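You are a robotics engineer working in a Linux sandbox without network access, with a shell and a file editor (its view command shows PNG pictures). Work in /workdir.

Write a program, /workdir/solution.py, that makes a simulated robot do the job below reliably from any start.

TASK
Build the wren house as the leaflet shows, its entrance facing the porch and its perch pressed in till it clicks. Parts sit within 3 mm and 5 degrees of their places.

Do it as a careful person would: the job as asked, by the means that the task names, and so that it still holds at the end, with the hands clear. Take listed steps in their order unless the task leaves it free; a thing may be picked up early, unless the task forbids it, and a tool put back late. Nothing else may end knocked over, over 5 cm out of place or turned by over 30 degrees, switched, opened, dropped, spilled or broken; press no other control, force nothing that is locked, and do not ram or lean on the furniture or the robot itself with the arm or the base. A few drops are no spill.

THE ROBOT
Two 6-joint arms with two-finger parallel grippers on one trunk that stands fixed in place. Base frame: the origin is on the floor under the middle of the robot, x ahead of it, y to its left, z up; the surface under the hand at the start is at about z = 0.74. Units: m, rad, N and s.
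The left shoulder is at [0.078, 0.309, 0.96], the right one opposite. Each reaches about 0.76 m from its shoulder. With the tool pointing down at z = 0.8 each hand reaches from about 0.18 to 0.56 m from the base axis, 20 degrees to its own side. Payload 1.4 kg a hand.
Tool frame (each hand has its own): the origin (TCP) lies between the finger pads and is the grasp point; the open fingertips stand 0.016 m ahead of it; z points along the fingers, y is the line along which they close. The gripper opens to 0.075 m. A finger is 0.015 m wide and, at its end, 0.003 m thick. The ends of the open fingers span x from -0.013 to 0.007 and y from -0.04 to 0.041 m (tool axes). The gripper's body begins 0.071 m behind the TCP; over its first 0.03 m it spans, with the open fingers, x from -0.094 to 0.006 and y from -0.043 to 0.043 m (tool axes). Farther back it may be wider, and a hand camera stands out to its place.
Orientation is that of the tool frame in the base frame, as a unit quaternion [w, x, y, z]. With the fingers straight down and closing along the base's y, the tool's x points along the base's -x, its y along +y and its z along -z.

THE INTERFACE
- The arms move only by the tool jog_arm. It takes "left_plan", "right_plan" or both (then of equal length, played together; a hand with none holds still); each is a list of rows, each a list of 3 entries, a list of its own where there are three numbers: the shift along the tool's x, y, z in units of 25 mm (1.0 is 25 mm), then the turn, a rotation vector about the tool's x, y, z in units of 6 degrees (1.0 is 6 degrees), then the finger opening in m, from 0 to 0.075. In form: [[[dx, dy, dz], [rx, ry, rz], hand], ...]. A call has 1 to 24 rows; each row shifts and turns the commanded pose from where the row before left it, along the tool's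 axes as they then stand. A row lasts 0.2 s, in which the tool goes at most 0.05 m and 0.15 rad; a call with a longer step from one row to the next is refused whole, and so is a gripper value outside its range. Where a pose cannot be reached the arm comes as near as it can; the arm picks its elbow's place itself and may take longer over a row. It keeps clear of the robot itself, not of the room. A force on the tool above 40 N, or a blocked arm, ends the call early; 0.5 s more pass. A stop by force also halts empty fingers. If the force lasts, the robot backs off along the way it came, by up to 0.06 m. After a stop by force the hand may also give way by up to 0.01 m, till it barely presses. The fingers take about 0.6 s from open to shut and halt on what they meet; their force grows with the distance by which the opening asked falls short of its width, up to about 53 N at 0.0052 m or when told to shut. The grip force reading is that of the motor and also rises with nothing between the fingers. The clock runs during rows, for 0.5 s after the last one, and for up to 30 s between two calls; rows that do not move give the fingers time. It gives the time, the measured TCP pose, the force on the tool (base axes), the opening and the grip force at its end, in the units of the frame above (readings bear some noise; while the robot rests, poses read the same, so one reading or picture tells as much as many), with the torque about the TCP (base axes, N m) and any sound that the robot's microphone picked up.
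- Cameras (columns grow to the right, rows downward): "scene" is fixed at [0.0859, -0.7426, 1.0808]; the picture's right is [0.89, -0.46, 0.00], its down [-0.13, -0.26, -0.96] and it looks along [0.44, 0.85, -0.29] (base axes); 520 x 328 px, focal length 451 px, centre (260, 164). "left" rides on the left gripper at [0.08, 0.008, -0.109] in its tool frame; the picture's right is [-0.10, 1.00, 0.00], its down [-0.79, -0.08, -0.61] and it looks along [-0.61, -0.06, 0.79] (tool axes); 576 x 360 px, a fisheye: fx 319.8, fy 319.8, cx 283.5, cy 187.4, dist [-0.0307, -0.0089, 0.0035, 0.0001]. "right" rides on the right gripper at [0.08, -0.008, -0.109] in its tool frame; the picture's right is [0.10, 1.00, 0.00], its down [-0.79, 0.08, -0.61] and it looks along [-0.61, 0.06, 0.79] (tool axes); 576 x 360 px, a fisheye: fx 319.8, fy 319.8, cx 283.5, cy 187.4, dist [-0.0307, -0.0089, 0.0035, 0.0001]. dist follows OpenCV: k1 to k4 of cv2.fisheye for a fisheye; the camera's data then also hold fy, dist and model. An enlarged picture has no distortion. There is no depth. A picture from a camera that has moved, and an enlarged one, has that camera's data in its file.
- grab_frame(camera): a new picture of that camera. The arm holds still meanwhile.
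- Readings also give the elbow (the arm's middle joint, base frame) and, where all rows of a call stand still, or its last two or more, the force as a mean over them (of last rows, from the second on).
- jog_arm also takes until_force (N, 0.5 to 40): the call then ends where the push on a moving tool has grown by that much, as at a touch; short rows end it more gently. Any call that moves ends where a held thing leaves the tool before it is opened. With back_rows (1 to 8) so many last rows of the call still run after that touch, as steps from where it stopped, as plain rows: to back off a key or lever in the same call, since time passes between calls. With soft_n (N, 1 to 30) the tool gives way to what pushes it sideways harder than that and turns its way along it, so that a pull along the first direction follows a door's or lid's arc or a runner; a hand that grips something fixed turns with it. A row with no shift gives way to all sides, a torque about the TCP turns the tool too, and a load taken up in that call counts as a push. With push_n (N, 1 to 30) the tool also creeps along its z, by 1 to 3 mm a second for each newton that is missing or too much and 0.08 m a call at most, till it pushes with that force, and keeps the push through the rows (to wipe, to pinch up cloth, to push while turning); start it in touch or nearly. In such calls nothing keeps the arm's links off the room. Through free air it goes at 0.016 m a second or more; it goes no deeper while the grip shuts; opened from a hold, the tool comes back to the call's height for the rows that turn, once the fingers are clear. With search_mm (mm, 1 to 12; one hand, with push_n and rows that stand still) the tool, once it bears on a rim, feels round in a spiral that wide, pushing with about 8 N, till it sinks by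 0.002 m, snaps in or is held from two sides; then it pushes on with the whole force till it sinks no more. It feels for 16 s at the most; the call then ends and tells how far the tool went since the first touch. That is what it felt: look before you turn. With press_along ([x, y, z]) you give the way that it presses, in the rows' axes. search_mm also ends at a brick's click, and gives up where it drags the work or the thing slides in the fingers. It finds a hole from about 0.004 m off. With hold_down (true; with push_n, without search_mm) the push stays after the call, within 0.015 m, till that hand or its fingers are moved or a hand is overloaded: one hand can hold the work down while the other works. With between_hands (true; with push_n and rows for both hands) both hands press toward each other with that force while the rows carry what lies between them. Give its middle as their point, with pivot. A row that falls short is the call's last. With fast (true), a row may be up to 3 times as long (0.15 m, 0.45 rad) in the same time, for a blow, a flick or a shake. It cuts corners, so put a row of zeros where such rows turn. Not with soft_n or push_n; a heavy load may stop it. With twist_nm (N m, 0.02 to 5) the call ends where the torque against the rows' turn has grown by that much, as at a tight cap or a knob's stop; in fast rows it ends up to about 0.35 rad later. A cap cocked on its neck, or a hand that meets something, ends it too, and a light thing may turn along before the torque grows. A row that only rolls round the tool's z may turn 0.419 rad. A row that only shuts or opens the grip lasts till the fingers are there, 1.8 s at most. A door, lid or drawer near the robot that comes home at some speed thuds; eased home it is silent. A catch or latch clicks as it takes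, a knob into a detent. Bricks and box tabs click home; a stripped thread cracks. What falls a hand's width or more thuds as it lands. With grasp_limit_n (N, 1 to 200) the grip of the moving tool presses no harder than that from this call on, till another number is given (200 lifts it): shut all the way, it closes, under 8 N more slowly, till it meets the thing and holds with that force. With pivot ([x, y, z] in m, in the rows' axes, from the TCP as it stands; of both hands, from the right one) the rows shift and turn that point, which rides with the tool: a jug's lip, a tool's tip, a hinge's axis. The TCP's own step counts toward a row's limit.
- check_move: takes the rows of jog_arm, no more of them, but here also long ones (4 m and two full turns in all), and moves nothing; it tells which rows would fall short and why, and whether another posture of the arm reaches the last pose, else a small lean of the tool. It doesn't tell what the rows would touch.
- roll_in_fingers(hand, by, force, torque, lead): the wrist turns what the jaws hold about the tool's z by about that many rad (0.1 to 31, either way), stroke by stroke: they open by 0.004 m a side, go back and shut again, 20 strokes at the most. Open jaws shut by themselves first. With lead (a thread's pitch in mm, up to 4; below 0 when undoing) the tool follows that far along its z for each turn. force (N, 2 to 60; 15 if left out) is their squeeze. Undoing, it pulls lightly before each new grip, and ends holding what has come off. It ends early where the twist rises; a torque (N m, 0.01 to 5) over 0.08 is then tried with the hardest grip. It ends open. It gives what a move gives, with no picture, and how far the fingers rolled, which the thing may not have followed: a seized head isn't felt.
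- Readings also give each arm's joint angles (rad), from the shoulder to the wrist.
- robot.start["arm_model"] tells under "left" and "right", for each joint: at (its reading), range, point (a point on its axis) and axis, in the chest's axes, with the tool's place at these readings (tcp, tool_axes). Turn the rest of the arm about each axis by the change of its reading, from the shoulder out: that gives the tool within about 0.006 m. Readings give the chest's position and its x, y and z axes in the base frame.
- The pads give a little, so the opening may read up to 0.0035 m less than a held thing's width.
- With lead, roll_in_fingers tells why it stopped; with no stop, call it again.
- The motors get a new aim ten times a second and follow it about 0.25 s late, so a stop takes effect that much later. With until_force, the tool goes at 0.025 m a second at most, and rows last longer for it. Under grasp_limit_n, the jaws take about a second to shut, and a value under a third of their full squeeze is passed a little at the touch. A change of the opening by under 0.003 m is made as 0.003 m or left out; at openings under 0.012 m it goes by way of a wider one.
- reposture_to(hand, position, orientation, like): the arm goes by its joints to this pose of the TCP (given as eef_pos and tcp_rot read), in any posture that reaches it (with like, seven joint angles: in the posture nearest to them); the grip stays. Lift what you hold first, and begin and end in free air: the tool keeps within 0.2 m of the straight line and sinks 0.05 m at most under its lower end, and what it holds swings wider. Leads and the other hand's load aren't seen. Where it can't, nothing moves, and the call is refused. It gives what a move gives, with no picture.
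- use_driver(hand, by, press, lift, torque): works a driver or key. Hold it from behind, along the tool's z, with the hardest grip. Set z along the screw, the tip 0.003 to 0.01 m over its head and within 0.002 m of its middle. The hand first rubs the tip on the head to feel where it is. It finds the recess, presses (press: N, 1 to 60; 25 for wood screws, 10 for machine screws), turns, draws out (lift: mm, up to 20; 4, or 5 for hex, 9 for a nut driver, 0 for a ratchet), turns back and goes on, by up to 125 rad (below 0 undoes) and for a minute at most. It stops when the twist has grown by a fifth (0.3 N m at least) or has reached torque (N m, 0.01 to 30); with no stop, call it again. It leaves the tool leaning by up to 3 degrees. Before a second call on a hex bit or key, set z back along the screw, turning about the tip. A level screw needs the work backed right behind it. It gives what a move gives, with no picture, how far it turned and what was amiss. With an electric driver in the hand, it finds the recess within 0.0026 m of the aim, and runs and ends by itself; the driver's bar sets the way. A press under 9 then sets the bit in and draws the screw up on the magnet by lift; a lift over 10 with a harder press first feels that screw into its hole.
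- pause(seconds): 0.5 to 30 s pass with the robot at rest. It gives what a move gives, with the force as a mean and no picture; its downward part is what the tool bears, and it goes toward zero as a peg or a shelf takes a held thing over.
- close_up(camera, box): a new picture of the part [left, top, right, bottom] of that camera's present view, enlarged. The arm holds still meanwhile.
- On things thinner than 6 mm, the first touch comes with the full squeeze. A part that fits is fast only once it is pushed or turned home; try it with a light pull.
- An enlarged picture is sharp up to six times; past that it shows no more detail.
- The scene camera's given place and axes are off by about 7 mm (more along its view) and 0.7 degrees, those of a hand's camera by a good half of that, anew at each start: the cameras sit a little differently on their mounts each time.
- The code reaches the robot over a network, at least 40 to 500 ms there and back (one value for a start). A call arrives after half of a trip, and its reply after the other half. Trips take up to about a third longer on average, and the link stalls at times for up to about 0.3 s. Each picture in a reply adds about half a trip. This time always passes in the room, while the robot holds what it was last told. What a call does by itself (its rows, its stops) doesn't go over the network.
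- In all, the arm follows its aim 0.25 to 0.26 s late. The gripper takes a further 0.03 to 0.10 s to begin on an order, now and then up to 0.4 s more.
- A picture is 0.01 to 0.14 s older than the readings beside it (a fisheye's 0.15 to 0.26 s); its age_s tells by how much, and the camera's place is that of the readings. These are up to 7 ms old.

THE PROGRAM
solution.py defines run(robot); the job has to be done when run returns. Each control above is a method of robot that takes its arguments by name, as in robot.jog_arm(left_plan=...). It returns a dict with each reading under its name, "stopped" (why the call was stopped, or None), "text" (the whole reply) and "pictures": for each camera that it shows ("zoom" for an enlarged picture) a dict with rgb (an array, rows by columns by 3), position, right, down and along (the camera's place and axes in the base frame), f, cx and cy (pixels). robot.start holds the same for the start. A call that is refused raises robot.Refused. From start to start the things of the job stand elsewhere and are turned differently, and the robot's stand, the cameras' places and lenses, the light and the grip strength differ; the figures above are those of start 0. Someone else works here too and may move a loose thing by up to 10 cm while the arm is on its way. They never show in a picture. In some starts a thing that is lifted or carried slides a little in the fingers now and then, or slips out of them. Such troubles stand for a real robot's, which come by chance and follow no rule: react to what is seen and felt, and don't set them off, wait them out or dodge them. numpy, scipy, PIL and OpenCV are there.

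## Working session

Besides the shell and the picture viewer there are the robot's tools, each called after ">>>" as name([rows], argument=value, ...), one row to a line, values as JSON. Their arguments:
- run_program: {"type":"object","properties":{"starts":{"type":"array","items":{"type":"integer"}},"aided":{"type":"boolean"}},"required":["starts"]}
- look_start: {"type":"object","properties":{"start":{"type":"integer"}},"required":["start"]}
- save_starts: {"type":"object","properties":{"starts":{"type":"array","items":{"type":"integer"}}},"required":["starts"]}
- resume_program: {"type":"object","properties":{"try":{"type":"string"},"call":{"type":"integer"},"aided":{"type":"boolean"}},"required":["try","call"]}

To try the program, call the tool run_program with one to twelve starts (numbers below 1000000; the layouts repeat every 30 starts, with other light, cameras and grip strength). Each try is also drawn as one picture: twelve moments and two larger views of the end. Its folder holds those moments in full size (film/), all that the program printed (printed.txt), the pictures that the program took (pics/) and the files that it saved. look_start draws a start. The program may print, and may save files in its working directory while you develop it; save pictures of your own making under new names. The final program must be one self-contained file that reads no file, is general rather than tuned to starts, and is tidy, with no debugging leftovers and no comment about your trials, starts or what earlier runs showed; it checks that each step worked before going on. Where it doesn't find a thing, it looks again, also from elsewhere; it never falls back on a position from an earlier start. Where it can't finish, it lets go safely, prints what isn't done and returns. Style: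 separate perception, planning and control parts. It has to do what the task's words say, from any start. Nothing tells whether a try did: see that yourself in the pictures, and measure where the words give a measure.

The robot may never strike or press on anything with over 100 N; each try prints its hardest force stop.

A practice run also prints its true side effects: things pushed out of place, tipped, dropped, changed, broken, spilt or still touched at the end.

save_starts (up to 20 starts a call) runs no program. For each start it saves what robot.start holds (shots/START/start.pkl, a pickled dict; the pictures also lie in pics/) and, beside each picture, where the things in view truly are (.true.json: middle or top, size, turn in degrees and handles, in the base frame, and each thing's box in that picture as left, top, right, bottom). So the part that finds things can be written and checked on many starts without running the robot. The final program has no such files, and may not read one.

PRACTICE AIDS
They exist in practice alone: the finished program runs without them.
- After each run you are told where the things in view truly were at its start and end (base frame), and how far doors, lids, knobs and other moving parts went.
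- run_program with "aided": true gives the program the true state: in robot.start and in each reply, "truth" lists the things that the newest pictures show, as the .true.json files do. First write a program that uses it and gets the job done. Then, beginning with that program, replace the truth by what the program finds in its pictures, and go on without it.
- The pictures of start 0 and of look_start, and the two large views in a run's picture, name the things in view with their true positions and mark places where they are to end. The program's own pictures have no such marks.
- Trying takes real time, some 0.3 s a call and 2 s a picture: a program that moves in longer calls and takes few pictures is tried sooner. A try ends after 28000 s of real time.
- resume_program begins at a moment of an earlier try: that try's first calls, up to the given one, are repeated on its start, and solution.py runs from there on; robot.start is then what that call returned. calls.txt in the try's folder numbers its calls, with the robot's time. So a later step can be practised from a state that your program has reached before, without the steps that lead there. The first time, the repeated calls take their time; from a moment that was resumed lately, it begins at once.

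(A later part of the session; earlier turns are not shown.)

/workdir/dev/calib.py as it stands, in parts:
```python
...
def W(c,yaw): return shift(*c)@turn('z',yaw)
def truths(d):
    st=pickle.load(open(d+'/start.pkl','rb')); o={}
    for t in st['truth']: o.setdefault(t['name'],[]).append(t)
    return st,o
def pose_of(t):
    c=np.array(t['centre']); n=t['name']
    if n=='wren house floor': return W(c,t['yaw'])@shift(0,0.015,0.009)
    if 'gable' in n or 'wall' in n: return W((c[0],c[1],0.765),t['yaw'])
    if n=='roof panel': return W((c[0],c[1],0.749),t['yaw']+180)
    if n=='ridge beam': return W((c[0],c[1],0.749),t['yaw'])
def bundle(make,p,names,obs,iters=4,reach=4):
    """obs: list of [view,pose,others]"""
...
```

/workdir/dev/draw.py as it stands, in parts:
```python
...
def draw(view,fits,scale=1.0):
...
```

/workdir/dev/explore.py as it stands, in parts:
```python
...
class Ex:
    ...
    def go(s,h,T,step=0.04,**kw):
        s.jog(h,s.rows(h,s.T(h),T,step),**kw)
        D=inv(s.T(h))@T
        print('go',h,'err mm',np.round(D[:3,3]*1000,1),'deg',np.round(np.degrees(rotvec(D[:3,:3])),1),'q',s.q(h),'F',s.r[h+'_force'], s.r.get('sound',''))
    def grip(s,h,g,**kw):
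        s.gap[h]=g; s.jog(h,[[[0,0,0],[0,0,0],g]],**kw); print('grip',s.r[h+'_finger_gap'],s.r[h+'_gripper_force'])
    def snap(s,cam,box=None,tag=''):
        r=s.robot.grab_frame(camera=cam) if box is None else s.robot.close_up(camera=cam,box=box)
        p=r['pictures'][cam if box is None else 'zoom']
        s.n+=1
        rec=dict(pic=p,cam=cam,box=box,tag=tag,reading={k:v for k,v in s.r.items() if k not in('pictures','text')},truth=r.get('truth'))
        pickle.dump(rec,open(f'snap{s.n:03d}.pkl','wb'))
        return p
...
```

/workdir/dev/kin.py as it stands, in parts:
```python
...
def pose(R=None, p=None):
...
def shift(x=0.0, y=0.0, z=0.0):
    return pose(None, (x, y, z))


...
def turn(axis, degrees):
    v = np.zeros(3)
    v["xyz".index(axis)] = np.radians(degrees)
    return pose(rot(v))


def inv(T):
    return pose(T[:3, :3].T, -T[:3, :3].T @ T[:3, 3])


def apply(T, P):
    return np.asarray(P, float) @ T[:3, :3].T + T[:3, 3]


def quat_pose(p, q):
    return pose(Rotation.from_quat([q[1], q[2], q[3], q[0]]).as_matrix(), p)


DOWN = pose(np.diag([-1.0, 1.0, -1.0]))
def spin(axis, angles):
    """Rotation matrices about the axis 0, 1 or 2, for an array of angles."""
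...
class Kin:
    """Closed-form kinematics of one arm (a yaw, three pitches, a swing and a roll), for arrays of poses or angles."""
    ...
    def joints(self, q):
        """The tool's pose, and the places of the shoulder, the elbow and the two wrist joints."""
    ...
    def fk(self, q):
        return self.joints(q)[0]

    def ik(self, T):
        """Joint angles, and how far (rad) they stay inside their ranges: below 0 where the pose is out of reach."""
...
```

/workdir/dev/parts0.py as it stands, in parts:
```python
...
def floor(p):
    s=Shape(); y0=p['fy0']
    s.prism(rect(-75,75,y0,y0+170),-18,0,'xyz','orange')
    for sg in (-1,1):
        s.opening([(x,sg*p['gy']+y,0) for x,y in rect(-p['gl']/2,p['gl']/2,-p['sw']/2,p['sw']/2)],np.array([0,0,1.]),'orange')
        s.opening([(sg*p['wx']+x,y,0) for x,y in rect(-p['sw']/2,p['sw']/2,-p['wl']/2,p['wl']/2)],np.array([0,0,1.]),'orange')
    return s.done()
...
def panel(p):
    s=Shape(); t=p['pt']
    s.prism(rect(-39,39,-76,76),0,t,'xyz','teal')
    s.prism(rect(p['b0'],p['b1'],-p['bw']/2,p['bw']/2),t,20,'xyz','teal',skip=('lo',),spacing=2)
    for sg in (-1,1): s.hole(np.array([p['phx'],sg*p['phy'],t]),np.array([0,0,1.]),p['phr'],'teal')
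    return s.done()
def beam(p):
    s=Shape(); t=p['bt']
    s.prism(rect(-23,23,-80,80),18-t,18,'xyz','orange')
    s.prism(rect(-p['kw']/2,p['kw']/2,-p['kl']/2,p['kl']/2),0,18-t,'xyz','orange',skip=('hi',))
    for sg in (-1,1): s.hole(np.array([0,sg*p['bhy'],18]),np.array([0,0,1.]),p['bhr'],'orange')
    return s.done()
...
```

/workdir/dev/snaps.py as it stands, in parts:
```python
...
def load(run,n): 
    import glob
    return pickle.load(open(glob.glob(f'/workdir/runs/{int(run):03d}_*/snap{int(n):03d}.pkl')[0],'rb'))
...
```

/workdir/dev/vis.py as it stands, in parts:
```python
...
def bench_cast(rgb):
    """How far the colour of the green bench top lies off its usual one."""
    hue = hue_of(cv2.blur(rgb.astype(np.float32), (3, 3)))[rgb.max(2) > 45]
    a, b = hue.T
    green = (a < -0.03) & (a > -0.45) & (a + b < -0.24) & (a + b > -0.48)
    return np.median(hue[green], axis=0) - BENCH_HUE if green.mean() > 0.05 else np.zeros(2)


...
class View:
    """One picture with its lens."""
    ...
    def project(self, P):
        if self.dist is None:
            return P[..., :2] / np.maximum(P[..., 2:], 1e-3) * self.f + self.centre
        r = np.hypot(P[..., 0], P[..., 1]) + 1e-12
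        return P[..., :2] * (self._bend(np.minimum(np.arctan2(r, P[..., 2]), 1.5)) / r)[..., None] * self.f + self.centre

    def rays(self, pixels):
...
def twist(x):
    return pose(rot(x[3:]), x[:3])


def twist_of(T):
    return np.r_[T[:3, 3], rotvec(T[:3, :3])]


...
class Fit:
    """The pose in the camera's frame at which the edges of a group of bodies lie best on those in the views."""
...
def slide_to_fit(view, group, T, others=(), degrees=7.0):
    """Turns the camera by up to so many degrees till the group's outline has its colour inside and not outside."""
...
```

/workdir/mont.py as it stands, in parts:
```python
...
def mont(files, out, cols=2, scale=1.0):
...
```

```bash
cd /workdir/dev; cat > calib2.py <<'EOF'
from calib import *
p=dict(P0); p.update(phx=11,b0=-39,b1=20,fy0=-100,gl=57,sw=11,wl=41,slope=35,gh=95,hz=36,hr=3.7,kl=160)
def obs(shape,lst):
    out=[];ims=[]
    for run,n,T in lst:
        r=snaps.load(run,n); v=View(r['pic'],(0.08,-0.04)); g=[(shape,np.eye(4))]
        T=slide_to_fit(v,g,inv(v.given)@T,degrees=5 if r['cam']!='scene' else 2); f=Fit([v],g,T,reaches=(20,14,7,4,3)); out.append([v,f.pose,[]]); print(run,n,f.count,round(f.share,2),round(f.rms,2))
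    return out
Tp=W((0.501,-0.158,0.749),93); Tp2=W((0.506,-0.278,0.749),93); Tb=W((0.347,-0.189,0.749),3)
def held(n,run,T0,n0):
    a=snaps.load(run,n0)['reading']; b=snaps.load(run,n)['reading']
    return quat_pose(b['right_eef_pos'],b['right_tcp_rot'])@inv(quat_pose(a['right_eef_pos'],a['right_tcp_rot']))@T0
o=obs(panel(p),[(6,10,Tp),(7,25,Tp),(7,26,Tp),(7,27,held(27,7,Tp,26)),(7,28,held(28,7,Tp,26)),(7,29,held(29,7,Tp,26)),(6,8,Tp2),(6,5,Tp)])
p=bundle(panel,p,['pt','b0','b1','bw','phx','phy','phr'],o)
ims=[draw(v,[Fit([v],[(panel(p),np.eye(4))],T,reaches=(4,3))],1) for v,T,_ in o[2:6]]
o=obs(beam(p),[(6,12,Tb),(7,20,Tb),(7,21,Tb),(7,22,held(22,7,Tb,21)),(7,23,held(23,7,Tb,21)),(7,24,held(24,7,Tb,21))])
p=bundle(beam,p,['bt','kw','kl','bhy','bhr'],o)
ims+=[draw(v,[Fit([v],[(beam(p),np.eye(4))],T,reaches=(4,3))],1) for v,T,_ in (o[3],o[5])]
snaps.mont([i[:400] for i in ims],'/tmp/m.png',3)
EOF
python3 calib2.py
cat > kerr.py <<'EOF'
from calib import *
from scipy.optimize import least_squares
p=dict(P0); p.update(fy0=-100,gl=57,sw=11,wl=41); s=floor(p); g=[(s,np.eye(4))]
out={}
for d in sorted(glob.glob('/workdir/runs/009_*')):
    st,tr=truths(d); F=pose_of(tr['wren house floor'][0]); data={'left':[],'right':[]}; last=None
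    for fn in sorted(glob.glob(d+'/snap*.pkl')):
        r=pickle.load(open(fn,'rb'))
        if r['tag']!='wren house floor': continue
        h=r['cam']; v=View(r['pic'],bench_cast(st['pictures'][h]['rgb']))
        f=Fit([v],g,slide_to_fit(v,g,inv(v.given)@F))
        if r['box'] is None: print('fish vs zoom',twist_of(last@inv(f.pose))*[1e3,1e3,1e3,57.3,57.3,57.3],twist_of(inv(last)@f.pose)[:3]*1e3) if d.endswith('t2') else 0; continue
        last=f.pose
        if f.share>0.7: data[h].append((quat_pose(r['reading'][h+'_eef_pos'],r['reading'][h+'_tcp_rot']),np.array(r['reading'][h+'_joint angles'])[Kin.JOINTS],v.given,f.pose,f.information,r['reading']))
    out[d]=(st,F,data)
pickle.dump(out,open('/tmp/kerr.pkl','wb'))
for d,(st,F,data) in out.items():
    if not d.endswith('t2'): continue
    for h in data:
        k=Kin(st,h); print(d,h)
        for T,q,given,M,I,_ in data[h]:
            true=F@inv(M)@inv(given)@T
            print(q,np.degrees(k.ik(true)[0]-k.ik(T)[0]),(true[:3,3]-T[:3,3])*1e3)
EOF
python3 kerr.py
```

```text
6 10 280 0.97 0.45
7 25 297 0.94 0.3
7 26 278 0.86 0.38
7 27 330 0.95 0.41
7 28 287 0.89 0.43
7 29 99 0.9 0.2
6 8 358 0.9 0.41
6 5 347 0.91 0.3
{'pt': 8.52, 'b0': -39.07, 'b1': 20.45, 'bw': 13.49, 'phx': 10.98, 'phy': 50.11, 'phr': 3.82} [0.07 0.09 0.13 0.08 0.06 0.05 0.04] 8 [0.33 0.93]
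6 12 182 1.0 0.24
7 20 175 1.0 0.22
7 21 190 1.0 0.37
7 22 193 0.97 0.42
7 23 170 0.93 0.36
7 24 127 0.86 0.39
{'bt': 8.22, 'kw': 16.76, 'kl': 157.67, 'bhy': 50.04, 'bhr': 3.86} [0.17 2.71 1.34 0.06 0.03] 6 [0.25 0.97]
fish vs zoom [ 0.89  1.64 -1.74  0.03 -0.13 -0.23] [ 0.67 -0.26 -2.2 ]
fish vs zoom [-0.45 -0.52 -0.14 -0.26  0.23 -0.22] [-0.21  0.65 -0.26]
fish vs zoom [ 0.66  3.84 -1.89  0.48  0.06  0.47] [-1.71  0.18 -2.64]
fish vs zoom [ 0.45 -0.69 -0.28 -0.2  -0.05  0.17] [-0.36 -0.05 -0.39]
fish vs zoom [-0.4  -0.84  0.02 -0.12  0.08 -0.17] [0.37 0.01 0.36]
fish vs zoom [-0.28  0.63 -0.05  0.05  0.12 -0.1 ] [ 0.37 -0.12 -0.2 ]
/workdir/runs/009_start2 left
[0.8  0.59 1.3  1.33 1.7  1.55] [ 0.03  0.11 -2.04  3.53  0.11 -1.11] [-4.52  4.88  8.95]
[0.64 0.33 1.82 0.85 1.55 0.15] [-1.06 -0.03 -1.9   4.34  0.34 -2.16] [-1.08 11.61  8.66]
[0.49 0.56 1.46 1.18 1.35 1.2 ] [-0.31 -0.22 -1.77  3.5   0.23 -1.66] [-3.79  5.5   9.69]
[0.47 0.73 1.24 1.34 1.33 1.06] [-0.31 -0.21 -1.99  3.5   0.39 -1.14] [-2.79  5.34 11.08]
[0.98 0.06 2.09 0.78 1.87 1.29] [-0.09 -0.24 -1.38  4.37  0.15 -0.98] [-5.34  9.99  5.05]
[0.83 0.43 1.61 1.08 1.77 1.13] [-0.02 -0.49 -1.17  3.49  0.26 -1.2 ] [-5.22  7.6   8.71]
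[0.59 0.81 1.17 1.33 1.5  0.74] [-0.45 -0.31 -1.87  3.44  0.61 -1.29] [-1.13  7.43 11.77]
[0.53 1.   0.92 1.47 1.4  0.33] [-0.89  1.45 -4.65  4.9   0.58 -1.8 ] [ 3.1   8.63 10.93]
[ 0.91  0.23  2.05  0.67  1.85 -1.91] [-0.69  1.28 -3.7   4.35  0.65 -1.07] [6.19 1.62 7.44]
[ 0.67  0.53  1.58  1.    1.57 -0.41] [-1.27  0.78 -3.13  4.5   0.48 -2.85] [ 4.85 10.64  9.64]
[0.65 0.39 1.55 1.19 1.55 0.41] [-0.93  0.05 -1.92  3.64  0.31 -2.64] [-0.56 10.53  9.22]
[ 0.16  0.57  1.5   1.26  1.06 -0.71] [-1.29  1.92 -4.28  4.68  0.85 -2.71] [ 4.81 10.57  6.6 ]
[0.68 0.54 1.6  0.97 1.61 0.68] [-1.04 -0.33 -1.4   3.93  0.02 -2.32] [-2.04 11.82  9.31]
[0.45 0.56 1.6  0.98 1.31 0.5 ] [-0.94  0.01 -2.01  4.25  0.59 -2.19] [-1.48 10.57  8.93]
[ 0.54  0.46  1.71  0.9   1.36 -0.82] [-1.74  1.33 -3.59  4.75  0.55 -2.34] [ 6.47 12.05  7.2 ]
[ 0.95  0.45  1.7   0.96  1.92 -1.38] [-0.92  1.48 -4.19  4.29  0.5  -1.39] [7.95 1.6  9.33]
/workdir/runs/009_start2 right
[ 0.96  1.06  0.75  1.38  1.68 -0.98] [ 0.24  0.81 -0.32 -1.18  0.86 -2.05] [ 4.55  4.39 -4.96]
[0.89 0.7  1.29 1.06 1.66 0.79] [-0.02  0.68  0.19 -0.79  0.45 -3.15] [ 2.29 -2.27 -5.91]
[ 0.84  0.81  0.98  1.34  1.57 -0.2 ] [ 0.49  0.99 -0.51 -0.79  1.12 -2.01] [ 4.07  2.96 -5.45]
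[ 0.88  0.63  1.3   1.1   1.61 -0.38] [ 0.07  1.35 -1.13 -0.04  0.9  -1.99] [ 5.68  1.41 -4.06]
[0.83 0.26 1.9  0.64 1.52 1.21] [-0.19  0.87 -0.01 -0.52  0.27 -3.56] [ 1.7  -2.76 -6.07]
[ 0.62  0.6   1.3   1.13  1.3  -1.46] [ 0.9   0.01  0.79 -1.9   1.13 -1.28] [ 2.29  5.97 -2.95]
[0.68 0.55 1.63 0.73 1.3  0.51] [ 0.07  0.85 -0.06 -0.7   0.89 -2.64] [ 3.03 -2.22 -6.96]
[0.8  0.51 1.65 0.74 1.52 1.13] [-0.33  0.46  0.62 -1.11  0.15 -3.1 ] [ 1.84 -3.75 -6.11]
[0.69 0.92 0.87 1.41 1.32 1.77] [ 0.27 -0.71  2.51 -2.29  0.47 -2.76] [-2.82 -0.53 -5.87]
[0.69 0.84 1.18 1.08 1.34 0.76] [ 0.13  0.82 -0.26 -0.57  0.79 -2.34] [ 2.09 -1.42 -6.51]
[ 0.63  0.65  1.33  1.08  1.26 -0.76] [ 0.7   0.62  0.14 -1.24  1.24 -1.97] [ 3.46  3.15 -5.72]
[ 0.55  0.4   1.72  0.83  1.18 -0.55] [ 0.77  0.76 -0.33 -0.88  1.5  -2.28] [ 4.77  2.25 -4.43]
[ 0.71  0.35  1.9   0.53  1.35 -0.  ] [ 0.01  0.96 -0.4  -0.63  0.91 -2.7 ] [ 5.79 -0.99 -4.64]
[0.72 0.52 1.38 1.12 1.37 0.82] [-0.15  0.48  0.52 -1.01  0.61 -2.87] [ 2.98 -3.01 -6.63]
[ 1.07  0.65  1.4   0.99  1.87 -1.72] [ 0.29  0.42  0.92 -2.04  0.73 -2.18] [ 1.62  4.53 -5.27]
[ 1.05  0.53  1.53  0.93  1.87 -0.  ] [ 0.1   0.76  0.12 -1.07  0.71 -2.86] [ 4.32  0.7  -4.23]
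```

View /tmp/m.png

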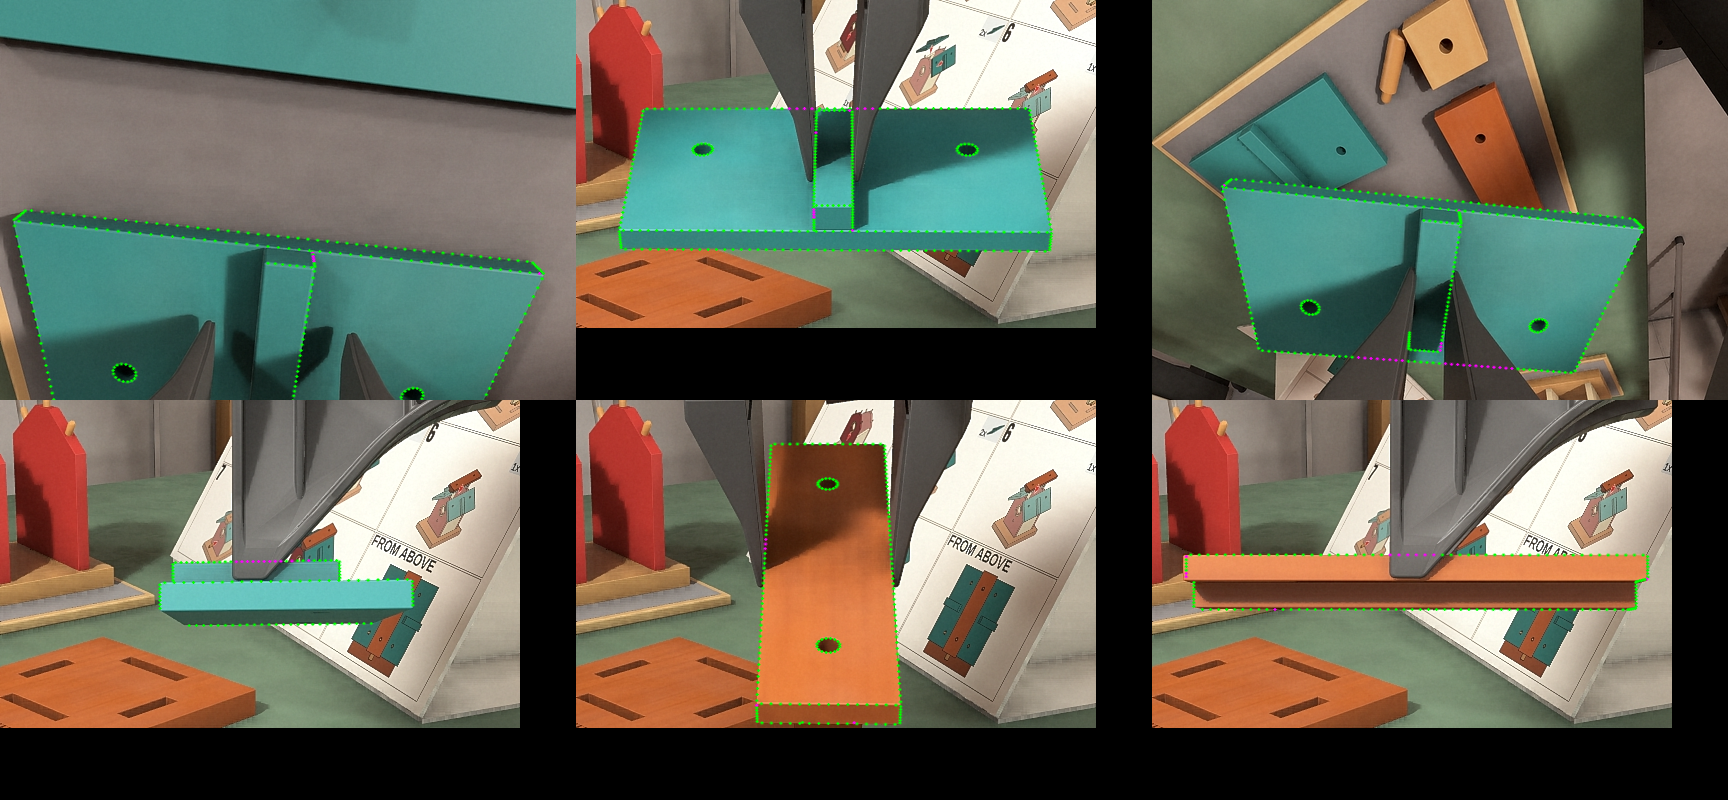

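```bash
cd /workdir/dev; cat > kerr2.py <<'EOF'
from calib import *
from scipy.optimize import least_squares
from explore import cam_in_tool
out=pickle.load(open('/tmp/kerr.pkl','rb'))
def grav(k,q):
    T,P=k.joints(q); a=(q-k.SQUARE)*k.sign; yaw=spin(2,a[0]); 
    ms=[(1.0,(P[0]+P[1])/2,1),(0.7,(P[1]+P[2])/2,2),(0.4,P[2],2),(0.4,P[3],3),(0.7,apply(T,[-0.04,0,-0.1]),5)]
    Rp=yaw@spin(1,a[1:4].sum())
    axes=[np.array([0,0,1.]),yaw[:,1],yaw[:,1],yaw[:,1],-Rp[:,0],T[:3,2]]; pts=[k.base,P[0],P[1],P[2],P[3],P[3]]
    return np.array([sum(np.cross(c-pts[j],[0,0,-9.81*m])@axes[j] for m,c,l in ms if l>=j) for j in range(6)])*k.sign
for mode in ('off','off+cam','off+cam+sag','off+cam+sag+base'):
  print(mode)
  for d,(st,F,data) in out.items():
    ks={h:Kin(st,h) for h in data}; Xs={h:np.mean([inv(T)@g for T,q,g,*_ in data[h]],0) for h in data}
    for h in Xs: Xs[h]=pose(Rotation.from_matrix(Xs[h][:3,:3]).as_matrix(),Xs[h][:3,3])
    pre={h:[(ks[h].ik(g@inv(Xs[h]))[0],M) for T,q,g,M,I,_ in data[h]] for h in data}
    gs={h:[grav(ks[h],q) for q,M in pre[h]] for h in data}
    def res(x,raw=False):
        r=[];Fx=F@twist([x[0],x[1],0,0,0,x[2]])
        for i,h in enumerate(data):
            y=x[3+24*i:27+24*i]
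            for (q,M),g in zip(pre[h],gs[h]):
                P=twist(y[18:24]*('base' in mode))@ks[h].fk(q+y[:6]+y[12:18]*g*('sag' in mode))@Xs[h]@twist(y[6:12]*('cam' in mode))@M
                r.append(twist_of(inv(Fx)@P)*[1e3,1e3,1e3,200,200,200])
        if raw: return np.array(r)
        pr=np.r_[0.001,0.001,0.01,np.tile(np.r_[[0.05]*6,[0.004]*3,[0.007]*3,[0.02]*6,[0.005]*3,[0.01]*3],2)]
        return np.r_[np.ravel(r),0.5*x/pr]
    s=least_squares(res,np.zeros(51),loss='soft_l1'); r=res(s.x,True)
    print(d[-7:],'rms',np.sqrt((r**2).mean(0))*[1,1,1,.286,.286,.286],'max',np.abs(r).max(0)[:3])
    if mode=='off+cam+sag':
        for i in range(2):
            y=s.x[3+24*i:27+24*i]; print('     dq',np.degrees(y[:6]),'cam',y[6:9]*1e3,np.degrees(y[9:12]),'sag deg/Nm',np.degrees(y[12:18]))
EOF
python3 kerr2.py
```

```text
off
start17 rms [3.17 4.34 1.57 0.24 0.27 0.13] max [ 8.81 11.31  4.67]
_start2 rms [3.24 2.92 1.06 0.33 0.29 0.36] max [7.84 8.19 3.65]
_start4 rms [4.79 2.85 1.43 0.26 0.38 0.17] max [10.67  6.1   4.59]
_start9 rms [2.58 3.09 1.01 0.21 0.21 0.22] max [7.61 6.2  2.81]
off+cam
start17 rms [0.58 0.94 0.76 0.23 0.15 0.14] max [1.41 2.49 1.72]
_start2 rms [0.61 1.02 0.54 0.3  0.23 0.36] max [1.22 2.35 1.31]
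_start4 rms [0.79 0.67 1.   0.14 0.23 0.15] max [2.1  1.71 2.91]
_start9 rms [0.71 0.92 1.09 0.21 0.14 0.2 ] max [1.68 1.84 2.63]
off+cam+sag
start17 rms [0.6  0.87 0.75 0.17 0.12 0.13] max [1.32 2.27 1.63]
     dq [ 0.44 -0.36 -0.14 -2.67  0.51  1.62] cam [-0.66 -4.1  -1.1 ] [-0.28 -0.07 -0.08] sag deg/Nm [-0.    0.03 -0.02  1.15 -0.12  0.18]
     dq [-0.54  0.18 -1.24 -1.47  0.62 -1.38] cam [-1.66  4.67  6.68] [-0.04 -0.24 -0.18] sag deg/Nm [ 0.    0.01  0.27  0.28  0.93 -0.02]
_start2 rms [0.62 0.89 0.53 0.15 0.16 0.36] max [1.25 1.98 1.37]
     dq [-0.43  1.36 -0.9   2.49  0.38 -1.02] cam [ 3.93  0.94 -8.27] [ 0.24  0.04 -0.05] sag deg/Nm [ 0.   -0.09 -0.11  1.82  0.02  0.14]
     dq [ 0.53 -0.44  0.21 -1.01  0.51 -2.62] cam [-1.27 -0.32  3.9 ] [ 0.38 -0.23 -0.2 ] sag deg/Nm [0.   0.02 0.12 0.53 1.23 0.11]
_start4 rms [0.67 0.67 0.82 0.08 0.14 0.15] max [2.2  1.57 2.39]
     dq [-1.81  1.93 -0.63  4.38  0.37 -2.3 ] cam [-0.13 -2.52 -1.82] [0.46 0.07 0.1 ] sag deg/Nm [-0.   -0.15 -0.13  1.   -0.7   0.03]
     dq [ 1.72 -1.29  0.59 -1.8   0.31 -2.22] cam [-0.28  2.06  6.32] [-0.5  -0.18 -0.19] sag deg/Nm [0.   0.12 0.01 0.79 0.74 0.12]
_start9 rms [0.57 0.89 0.74 0.16 0.13 0.19] max [1.03 1.76 1.84]
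     dq [-0.62 -0.8  -0.31  0.06  0.58  4.09] cam [ 1.4   3.52 -3.34] [0.03 0.21 0.03] sag deg/Nm [0.   0.1  0.18 1.26 0.68 0.04]
     dq [-0.54 -1.54  0.82 -0.47 -1.2  -0.87] cam [-0.27 -4.01 -3.75] [0.1  0.19 0.14] sag deg/Nm [ 0.    0.17 -0.01  1.28  0.2   0.24]
off+cam+sag+base
start17 rms [0.46 0.73 0.36 0.12 0.09 0.12] max [0.97 1.94 1.  ]
_start2 rms [0.59 0.81 0.44 0.16 0.15 0.35] max [1.36 1.53 0.96]
_start4 rms [0.64 0.44 0.35 0.06 0.07 0.12] max [2.26 1.04 0.96]
_start9 rms [0.44 0.64 0.31 0.1  0.11 0.13] max [0.82 1.33 0.88]
```

```bash
cd /workdir/dev; cat > fing.py <<'EOF'
exec(open('kerr2.py').read().replace("('off','off+cam','off+cam+sag','off+cam+sag+base')","('off+cam+sag+base',)").replace("    if mode=='off+cam+sag':","    for i,h in enumerate(data): mounts[(d,h)]=Xs[h]@twist(s.x[9+24*i:15+24*i]); print(np.round(s.x[9+24*i:12+24*i]*1e3,1),Xs[h][:3,3]*1e3)\n    if 0:").replace("def grav","mounts={}\ndef grav"))
pickle.dump(mounts,open('/tmp/mounts.pkl','wb'))
im=np.full((1000,1500,3),255,np.uint8); S=10; rng=np.random.default_rng(0); allo=[];alli=[]
for (d,h),X in mounts.items():
    st=out[d][0]; G=[]
    for fn in sorted(glob.glob(d+'/snap*.pkl')):
        r=pickle.load(open(fn,'rb'))
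        if r['cam']==h and r['box']==[138,0,438,300]: v=View(r['pic'],bench_cast(st['pictures'][h]['rgb'])); G.append(v.rgb)
    G=np.array(G); ch=np.abs(G[...,0]-G[...,1]*np.exp(v.cast[0]))+np.abs(G[...,2]-G[...,1]*np.exp(v.cast[1])); m=cv2.GaussianBlur(ch.mean(0).astype(np.float32),(0,0),0.7)
    lo=cv2.erode(m,np.ones((9,9))); hi=cv2.dilate(m,np.ones((9,9))); mask=((m<(lo+hi)/2)&(hi>lo*2.2)&(hi>20))|(hi<16)
    n,lab=cv2.connectedComponents(mask.astype(np.uint8)); col=tuple(int(c) for c in rng.integers(0,200,3))
    mm=cv2.resize(m-(lo+hi)/2,None,fx=4,fy=4,interpolation=cv2.INTER_LINEAR); ok=cv2.resize(((hi>lo*2.2)&(hi>20)).astype(np.uint8),None,fx=4,fy=4,interpolation=cv2.INTER_NEAREST)
    ed=(mm[:,1:]*mm[:,:-1]<0)&(ok[:,1:]>0); ys,xs=np.nonzero(ed); sg=np.sign(mm[ys,xs+1]-mm[ys,xs])
    px=np.c_[(xs+1)/4-0.5,(ys+0.5)/4-0.5]; R=v.rays(px)@X[:3,:3].T; o=X[:3,3]
    P=o+R*((0.006-o[0])/R[:,0])[:,None]; side=np.sign(P[:,1]); outer=(sg==side)&(np.abs(P[:,1])>0.03)&(P[:,2]<0.025)
    for p in P[outer]: cv2.circle(im,(int(abs(p[1])*1e3*S-300),int((p[2]*1e3+75)*S)),1,col,-1)
    allo.append(np.c_[P[outer]*1e3,side[outer]])
    Q=o+R*((side*0.0375-o[1])/R[:,1])[:,None]; inner=(sg==-side)&(np.abs(P[:,1])>0.01)&(P[:,2]<0.025)
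    for p in Q[inner]: cv2.circle(im,(int(p[0]*1e3*S+1300),int((p[2]*1e3+75)*S)),1,col,-1)
    for p in P[inner]: cv2.circle(im,(int(abs(p[1])*1e3*S-300),int((p[2]*1e3+75)*S)),1,col,-1)
    alli.append(np.c_[P[inner]*1e3,side[inner]])
for z in range(-70,30,10): cv2.line(im,(0,(z+75)*S),(1500,(z+75)*S),(200,200,200)); cv2.putText(im,str(z),(0,(z+75)*S),0,0.5,(0,0,0))
for y in range(30,80,10): cv2.line(im,(y*S-300,0),(y*S-300,1000),(200,200,200)); cv2.putText(im,str(y),(y*S-300,15),0,0.5,(0,0,0))
for x in range(-70,20,10): cv2.line(im,(x*S+1300,0),(x*S+1300,1000),(200,200,200)); cv2.putText(im,str(x),(x*S+1300,15),0,0.5,(0,0,0))
cv2.imwrite('/tmp/m.png',cv2.resize(im,None,fx=0.8,fy=0.8,interpolation=cv2.INTER_AREA))
EOF
python3 fing.py
```

```text
off+cam+sag+base
start17 rms [0.46 0.73 0.36 0.12 0.09 0.12] max [0.97 1.94 1.  ]
[-0.  -4.  -0.9] [  80.61    7.35 -108.79]
[-2.1  4.4  6.6] [  80.29   -7.92 -110.3 ]
_start2 rms [0.59 0.81 0.44 0.16 0.15 0.35] max [1.36 1.53 0.96]
[ 4.5  1.1 -8.6] [  80.09    8.55 -108.41]
[-1.5 -0.7  4.3] [  79.98   -7.36 -110.13]
_start4 rms [0.64 0.44 0.35 0.06 0.07 0.12] max [2.26 1.04 0.96]
[ 0.4 -2.1 -2.7] [  79.42    7.77 -108.83]
[-0.4  1.6  6.5] [  79.78   -8.01 -110.12]
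_start9 rms [0.44 0.64 0.31 0.1  0.11 0.13] max [0.82 1.33 0.88]
[ 1.5  3.7 -2.9] [  80.42    7.32 -108.86]
[-0.5 -4.  -3.7] [  80.49   -7.89 -110.05]
```

View /tmp/m.png

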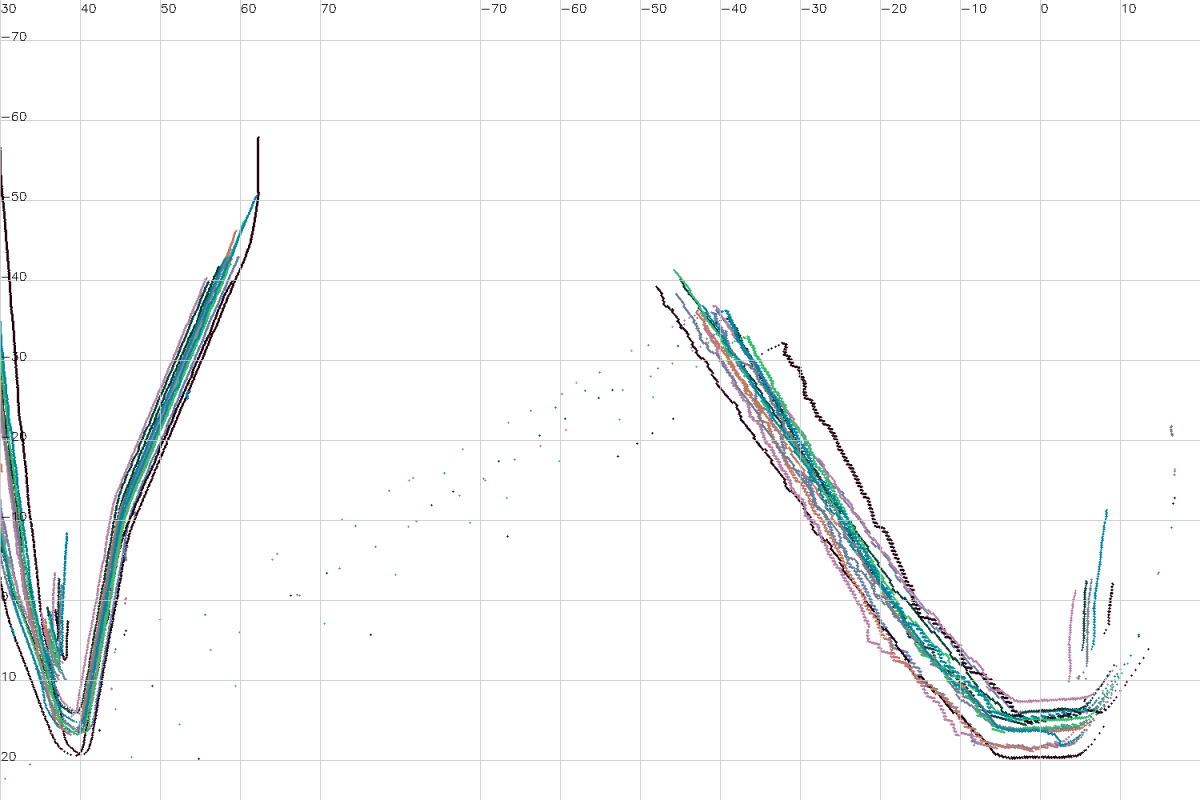

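```bash
cd /workdir; cat > solution.py <<'EOF'
import sys; sys.path.insert(0,'/workdir/dev')
from explore import *
import builtins
def run(robot):
    sys.stdout=open('log.txt','w')
    e=Ex(robot)
    tr={}
    for t in robot.start['truth']: tr[t['name']]=t
    pickle.dump({k:v for k,v in robot.start.items()},open('start.pkl','wb'))
    def D(x,y,z,yaw=0,pitch=0): return shift(x,y,z)@turn('z',yaw)@DOWN@turn('y',pitch)
    for h,sg in (('left',1),('right',-1)):
        y=tr['slotted wall board' if h=='left' else 'roof parts board']['centre'][1]+sg*0.2
        e.go(h,D(0.30,y,0.96,sg*20)); e.go(h,D(0.30,y,0.82,sg*20,10))
        for g in (0.075,0.05,0.025,0.0,0.075):
            e.grip(h,g); e.r=robot.pause(seconds=0.5); e.snap(h,[118,60,458,330],'finger')
        e.snap(h,None,'fish')
        e.go(h,D(0.30,y,0.96,sg*20))
    t=tr['perch']; c=t['centre']
    for yaw,pitch in ((0,-15),(70,0),(-70,0)):
        e.go('right',D(c[0],c[1],0.85,yaw,pitch)); e.r=robot.pause(seconds=0.5); p=e.snap('right',[138,0,438,300],'perch0')
        from vis import View
        v=View(e.snap('right',None,'perchf'),(0,0)); u=v.project(apply(inv(v.given),c))
        e.snap('right',[int(u[0]-50),max(0,int(u[1]-50)),int(u[0]+50),max(0,int(u[1]-50))+100],'perch')
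    sys.stdout.flush()
EOF
```

```text
(no output)
```

>>> run_program(starts=[2,8,13,22], aided=true)

```text
start 2: the program ran to its end; ended at 42 s after 53 calls; force stops 0; side effects: none; picture: runs/010_start2/film.png
truly, at the start (base frame, m): wren house floor middle [0.368, 0.057, 0.749], turned 31.0 degrees; plain gable middle [0.448, 0.349, 0.828], turned -82.0 degrees; entrance gable middle [0.379, 0.34, 0.828], turned -82.0 degrees; wren house wall middle [0.305, 0.329, 0.803], turned -82.0 degrees; roof panel middle [0.374, -0.161, 0.759], turned 82.0 degrees; wren house wall middle [0.235, 0.319, 0.803], turned -82.0 degrees; roof panel middle [0.409, -0.286, 0.759], turned -106.0 degrees; ridge beam middle [0.244, -0.185, 0.758], turned -1.0 degrees; perch middle [0.237, -0.3, 0.776], turned 89.0 degrees; roof parts board middle [0.343, -0.222, 0.751], turned -91.0 degrees; slotted wall board middle [0.339, 0.334, 0.752], turned -82.0 degrees
truly, at the end (base frame, m): wren house floor middle [0.368, 0.057, 0.749], turned 31.0 degrees; plain gable middle [0.448, 0.349, 0.828], turned -82.0 degrees; entrance gable middle [0.379, 0.34, 0.828], turned -82.0 degrees; wren house wall middle [0.305, 0.329, 0.803], turned -82.0 degrees; roof panel middle [0.374, -0.161, 0.759], turned 82.0 degrees; wren house wall middle [0.235, 0.319, 0.803], turned -82.0 degrees; roof panel middle [0.409, -0.286, 0.759], turned -106.0 degrees; ridge beam middle [0.244, -0.185, 0.758], turned -1.0 degrees; perch middle [0.237, -0.3, 0.776], turned 89.0 degrees; roof parts board middle [0.343, -0.222, 0.751], turned -91.0 degrees; slotted wall board middle [0.339, 0.334, 0.752], turned -82.0 degrees

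start 8: the program ran to its end; ended at 51 s after 53 calls; force stops 0; side effects: none; picture: runs/010_start8/film.png
truly, at the start (base frame, m): wren house floor middle [0.439, 0.061, 0.749], turned -158.0 degrees; plain gable middle [0.552, 0.29, 0.828], turned -90.0 degrees; entrance gable middle [0.482, 0.29, 0.828], turned -90.0 degrees; wren house wall middle [0.407, 0.29, 0.803], turned -90.0 degrees; roof panel middle [0.48, -0.215, 0.759], turned 17.0 degrees; wren house wall middle [0.337, 0.29, 0.803], turned -90.0 degrees; roof panel middle [0.485, -0.365, 0.759], turned -96.0 degrees; ridge beam middle [0.341, -0.254, 0.758], turned -6.0 degrees; perch middle [0.376, -0.351, 0.755], turned 5.0 degrees; slotted wall board middle [0.442, 0.29, 0.752], turned -90.0 degrees; roof parts board middle [0.436, -0.299, 0.751], turned -96.0 degrees
truly, at the end (base frame, m): wren house floor middle [0.439, 0.061, 0.749], turned -158.0 degrees; plain gable middle [0.552, 0.29, 0.828], turned -90.0 degrees; entrance gable middle [0.482, 0.29, 0.828], turned -90.0 degrees; wren house wall middle [0.407, 0.29, 0.803], turned -90.0 degrees; roof panel middle [0.48, -0.215, 0.759], turned 17.0 degrees; wren house wall middle [0.337, 0.29, 0.803], turned -90.0 degrees; roof panel middle [0.485, -0.365, 0.759], turned -96.0 degrees; ridge beam middle [0.341, -0.254, 0.758], turned -6.0 degrees; perch middle [0.376, -0.351, 0.755], turned 5.0 degrees; roof parts board middle [0.436, -0.299, 0.751], turned -96.0 degrees; slotted wall board middle [0.442, 0.29, 0.752], turned -90.0 degrees

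start 13: the program ran to its end; ended at 52 s after 53 calls; force stops 0; side effects: none; picture: runs/010_start13/film.png
truly, at the start (base frame, m): wren house floor middle [0.306, 0.092, 0.749], turned 50.0 degrees; plain gable middle [0.447, 0.375, 0.828], turned -93.0 degrees; entrance gable middle [0.377, 0.379, 0.828], turned -93.0 degrees; wren house wall middle [0.302, 0.384, 0.803], turned -93.0 degrees; roof panel middle [0.393, -0.119, 0.759], turned 57.0 degrees; wren house wall middle [0.232, 0.388, 0.803], turned -93.0 degrees; roof panel middle [0.419, -0.306, 0.759], turned 68.0 degrees; ridge beam middle [0.234, -0.128, 0.758], turned 172.0 degrees; perch middle [0.267, -0.302, 0.755], turned 58.0 degrees; roof parts board middle [0.338, -0.206, 0.751], turned -94.0 degrees; slotted wall board middle [0.337, 0.382, 0.752], turned -93.0 degrees; wren house leaflet middle [0.636, 0.046, 0.873], turned -95.0 degrees
truly, at the end (base frame, m): wren house floor middle [0.306, 0.092, 0.749], turned 50.0 degrees; plain gable middle [0.447, 0.375, 0.828], turned -93.0 degrees; entrance gable middle [0.377, 0.379, 0.828], turned -93.0 degrees; wren house wall middle [0.302, 0.384, 0.803], turned -93.0 degrees; roof panel middle [0.393, -0.119, 0.759], turned 57.0 degrees; wren house wall middle [0.232, 0.388, 0.803], turned -93.0 degrees; roof panel middle [0.419, -0.306, 0.759], turned 68.0 degrees; ridge beam middle [0.234, -0.128, 0.758], turned 172.0 degrees; perch middle [0.267, -0.302, 0.755], turned 58.0 degrees; roof parts board middle [0.338, -0.206, 0.751], turned -94.0 degrees; slotted wall board middle [0.337, 0.382, 0.752], turned -93.0 degrees

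start 22: the program ran to its end; ended at 42 s after 53 calls; force stops 0; side effects: none; picture: runs/010_start22/film.png
truly, at the start (base frame, m): wren house floor middle [0.443, 0.167, 0.749], turned 19.0 degrees; plain gable middle [0.599, 0.418, 0.828], turned -88.0 degrees; entrance gable middle [0.529, 0.416, 0.828], turned -88.0 degrees; wren house wall middle [0.454, 0.414, 0.803], turned -88.0 degrees; roof panel middle [0.551, -0.063, 0.759], turned -88.0 degrees; wren house wall middle [0.384, 0.412, 0.803], turned -88.0 degrees; roof panel middle [0.592, -0.227, 0.759], turned 53.0 degrees; ridge beam middle [0.423, -0.049, 0.758], turned 14.0 degrees; perch middle [0.45, -0.22, 0.755], turned 20.0 degrees; roof parts board middle [0.498, -0.124, 0.751], turned -88.0 degrees; slotted wall board middle [0.489, 0.415, 0.752], turned -88.0 degrees
truly, at the end (base frame, m): wren house floor middle [0.443, 0.167, 0.749], turned 19.0 degrees; plain gable middle [0.599, 0.418, 0.828], turned -88.0 degrees; entrance gable middle [0.529, 0.416, 0.828], turned -88.0 degrees; wren house wall middle [0.454, 0.414, 0.803], turned -88.0 degrees; roof panel middle [0.551, -0.063, 0.759], turned -88.0 degrees; wren house wall middle [0.384, 0.412, 0.803], turned -88.0 degrees; roof panel middle [0.592, -0.227, 0.759], turned 53.0 degrees; ridge beam middle [0.423, -0.049, 0.758], turned 14.0 degrees; perch middle [0.45, -0.22, 0.755], turned 20.0 degrees; roof parts board middle [0.498, -0.124, 0.751], turned -88.0 degrees; slotted wall board middle [0.489, 0.415, 0.752], turned -88.0 degrees
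```

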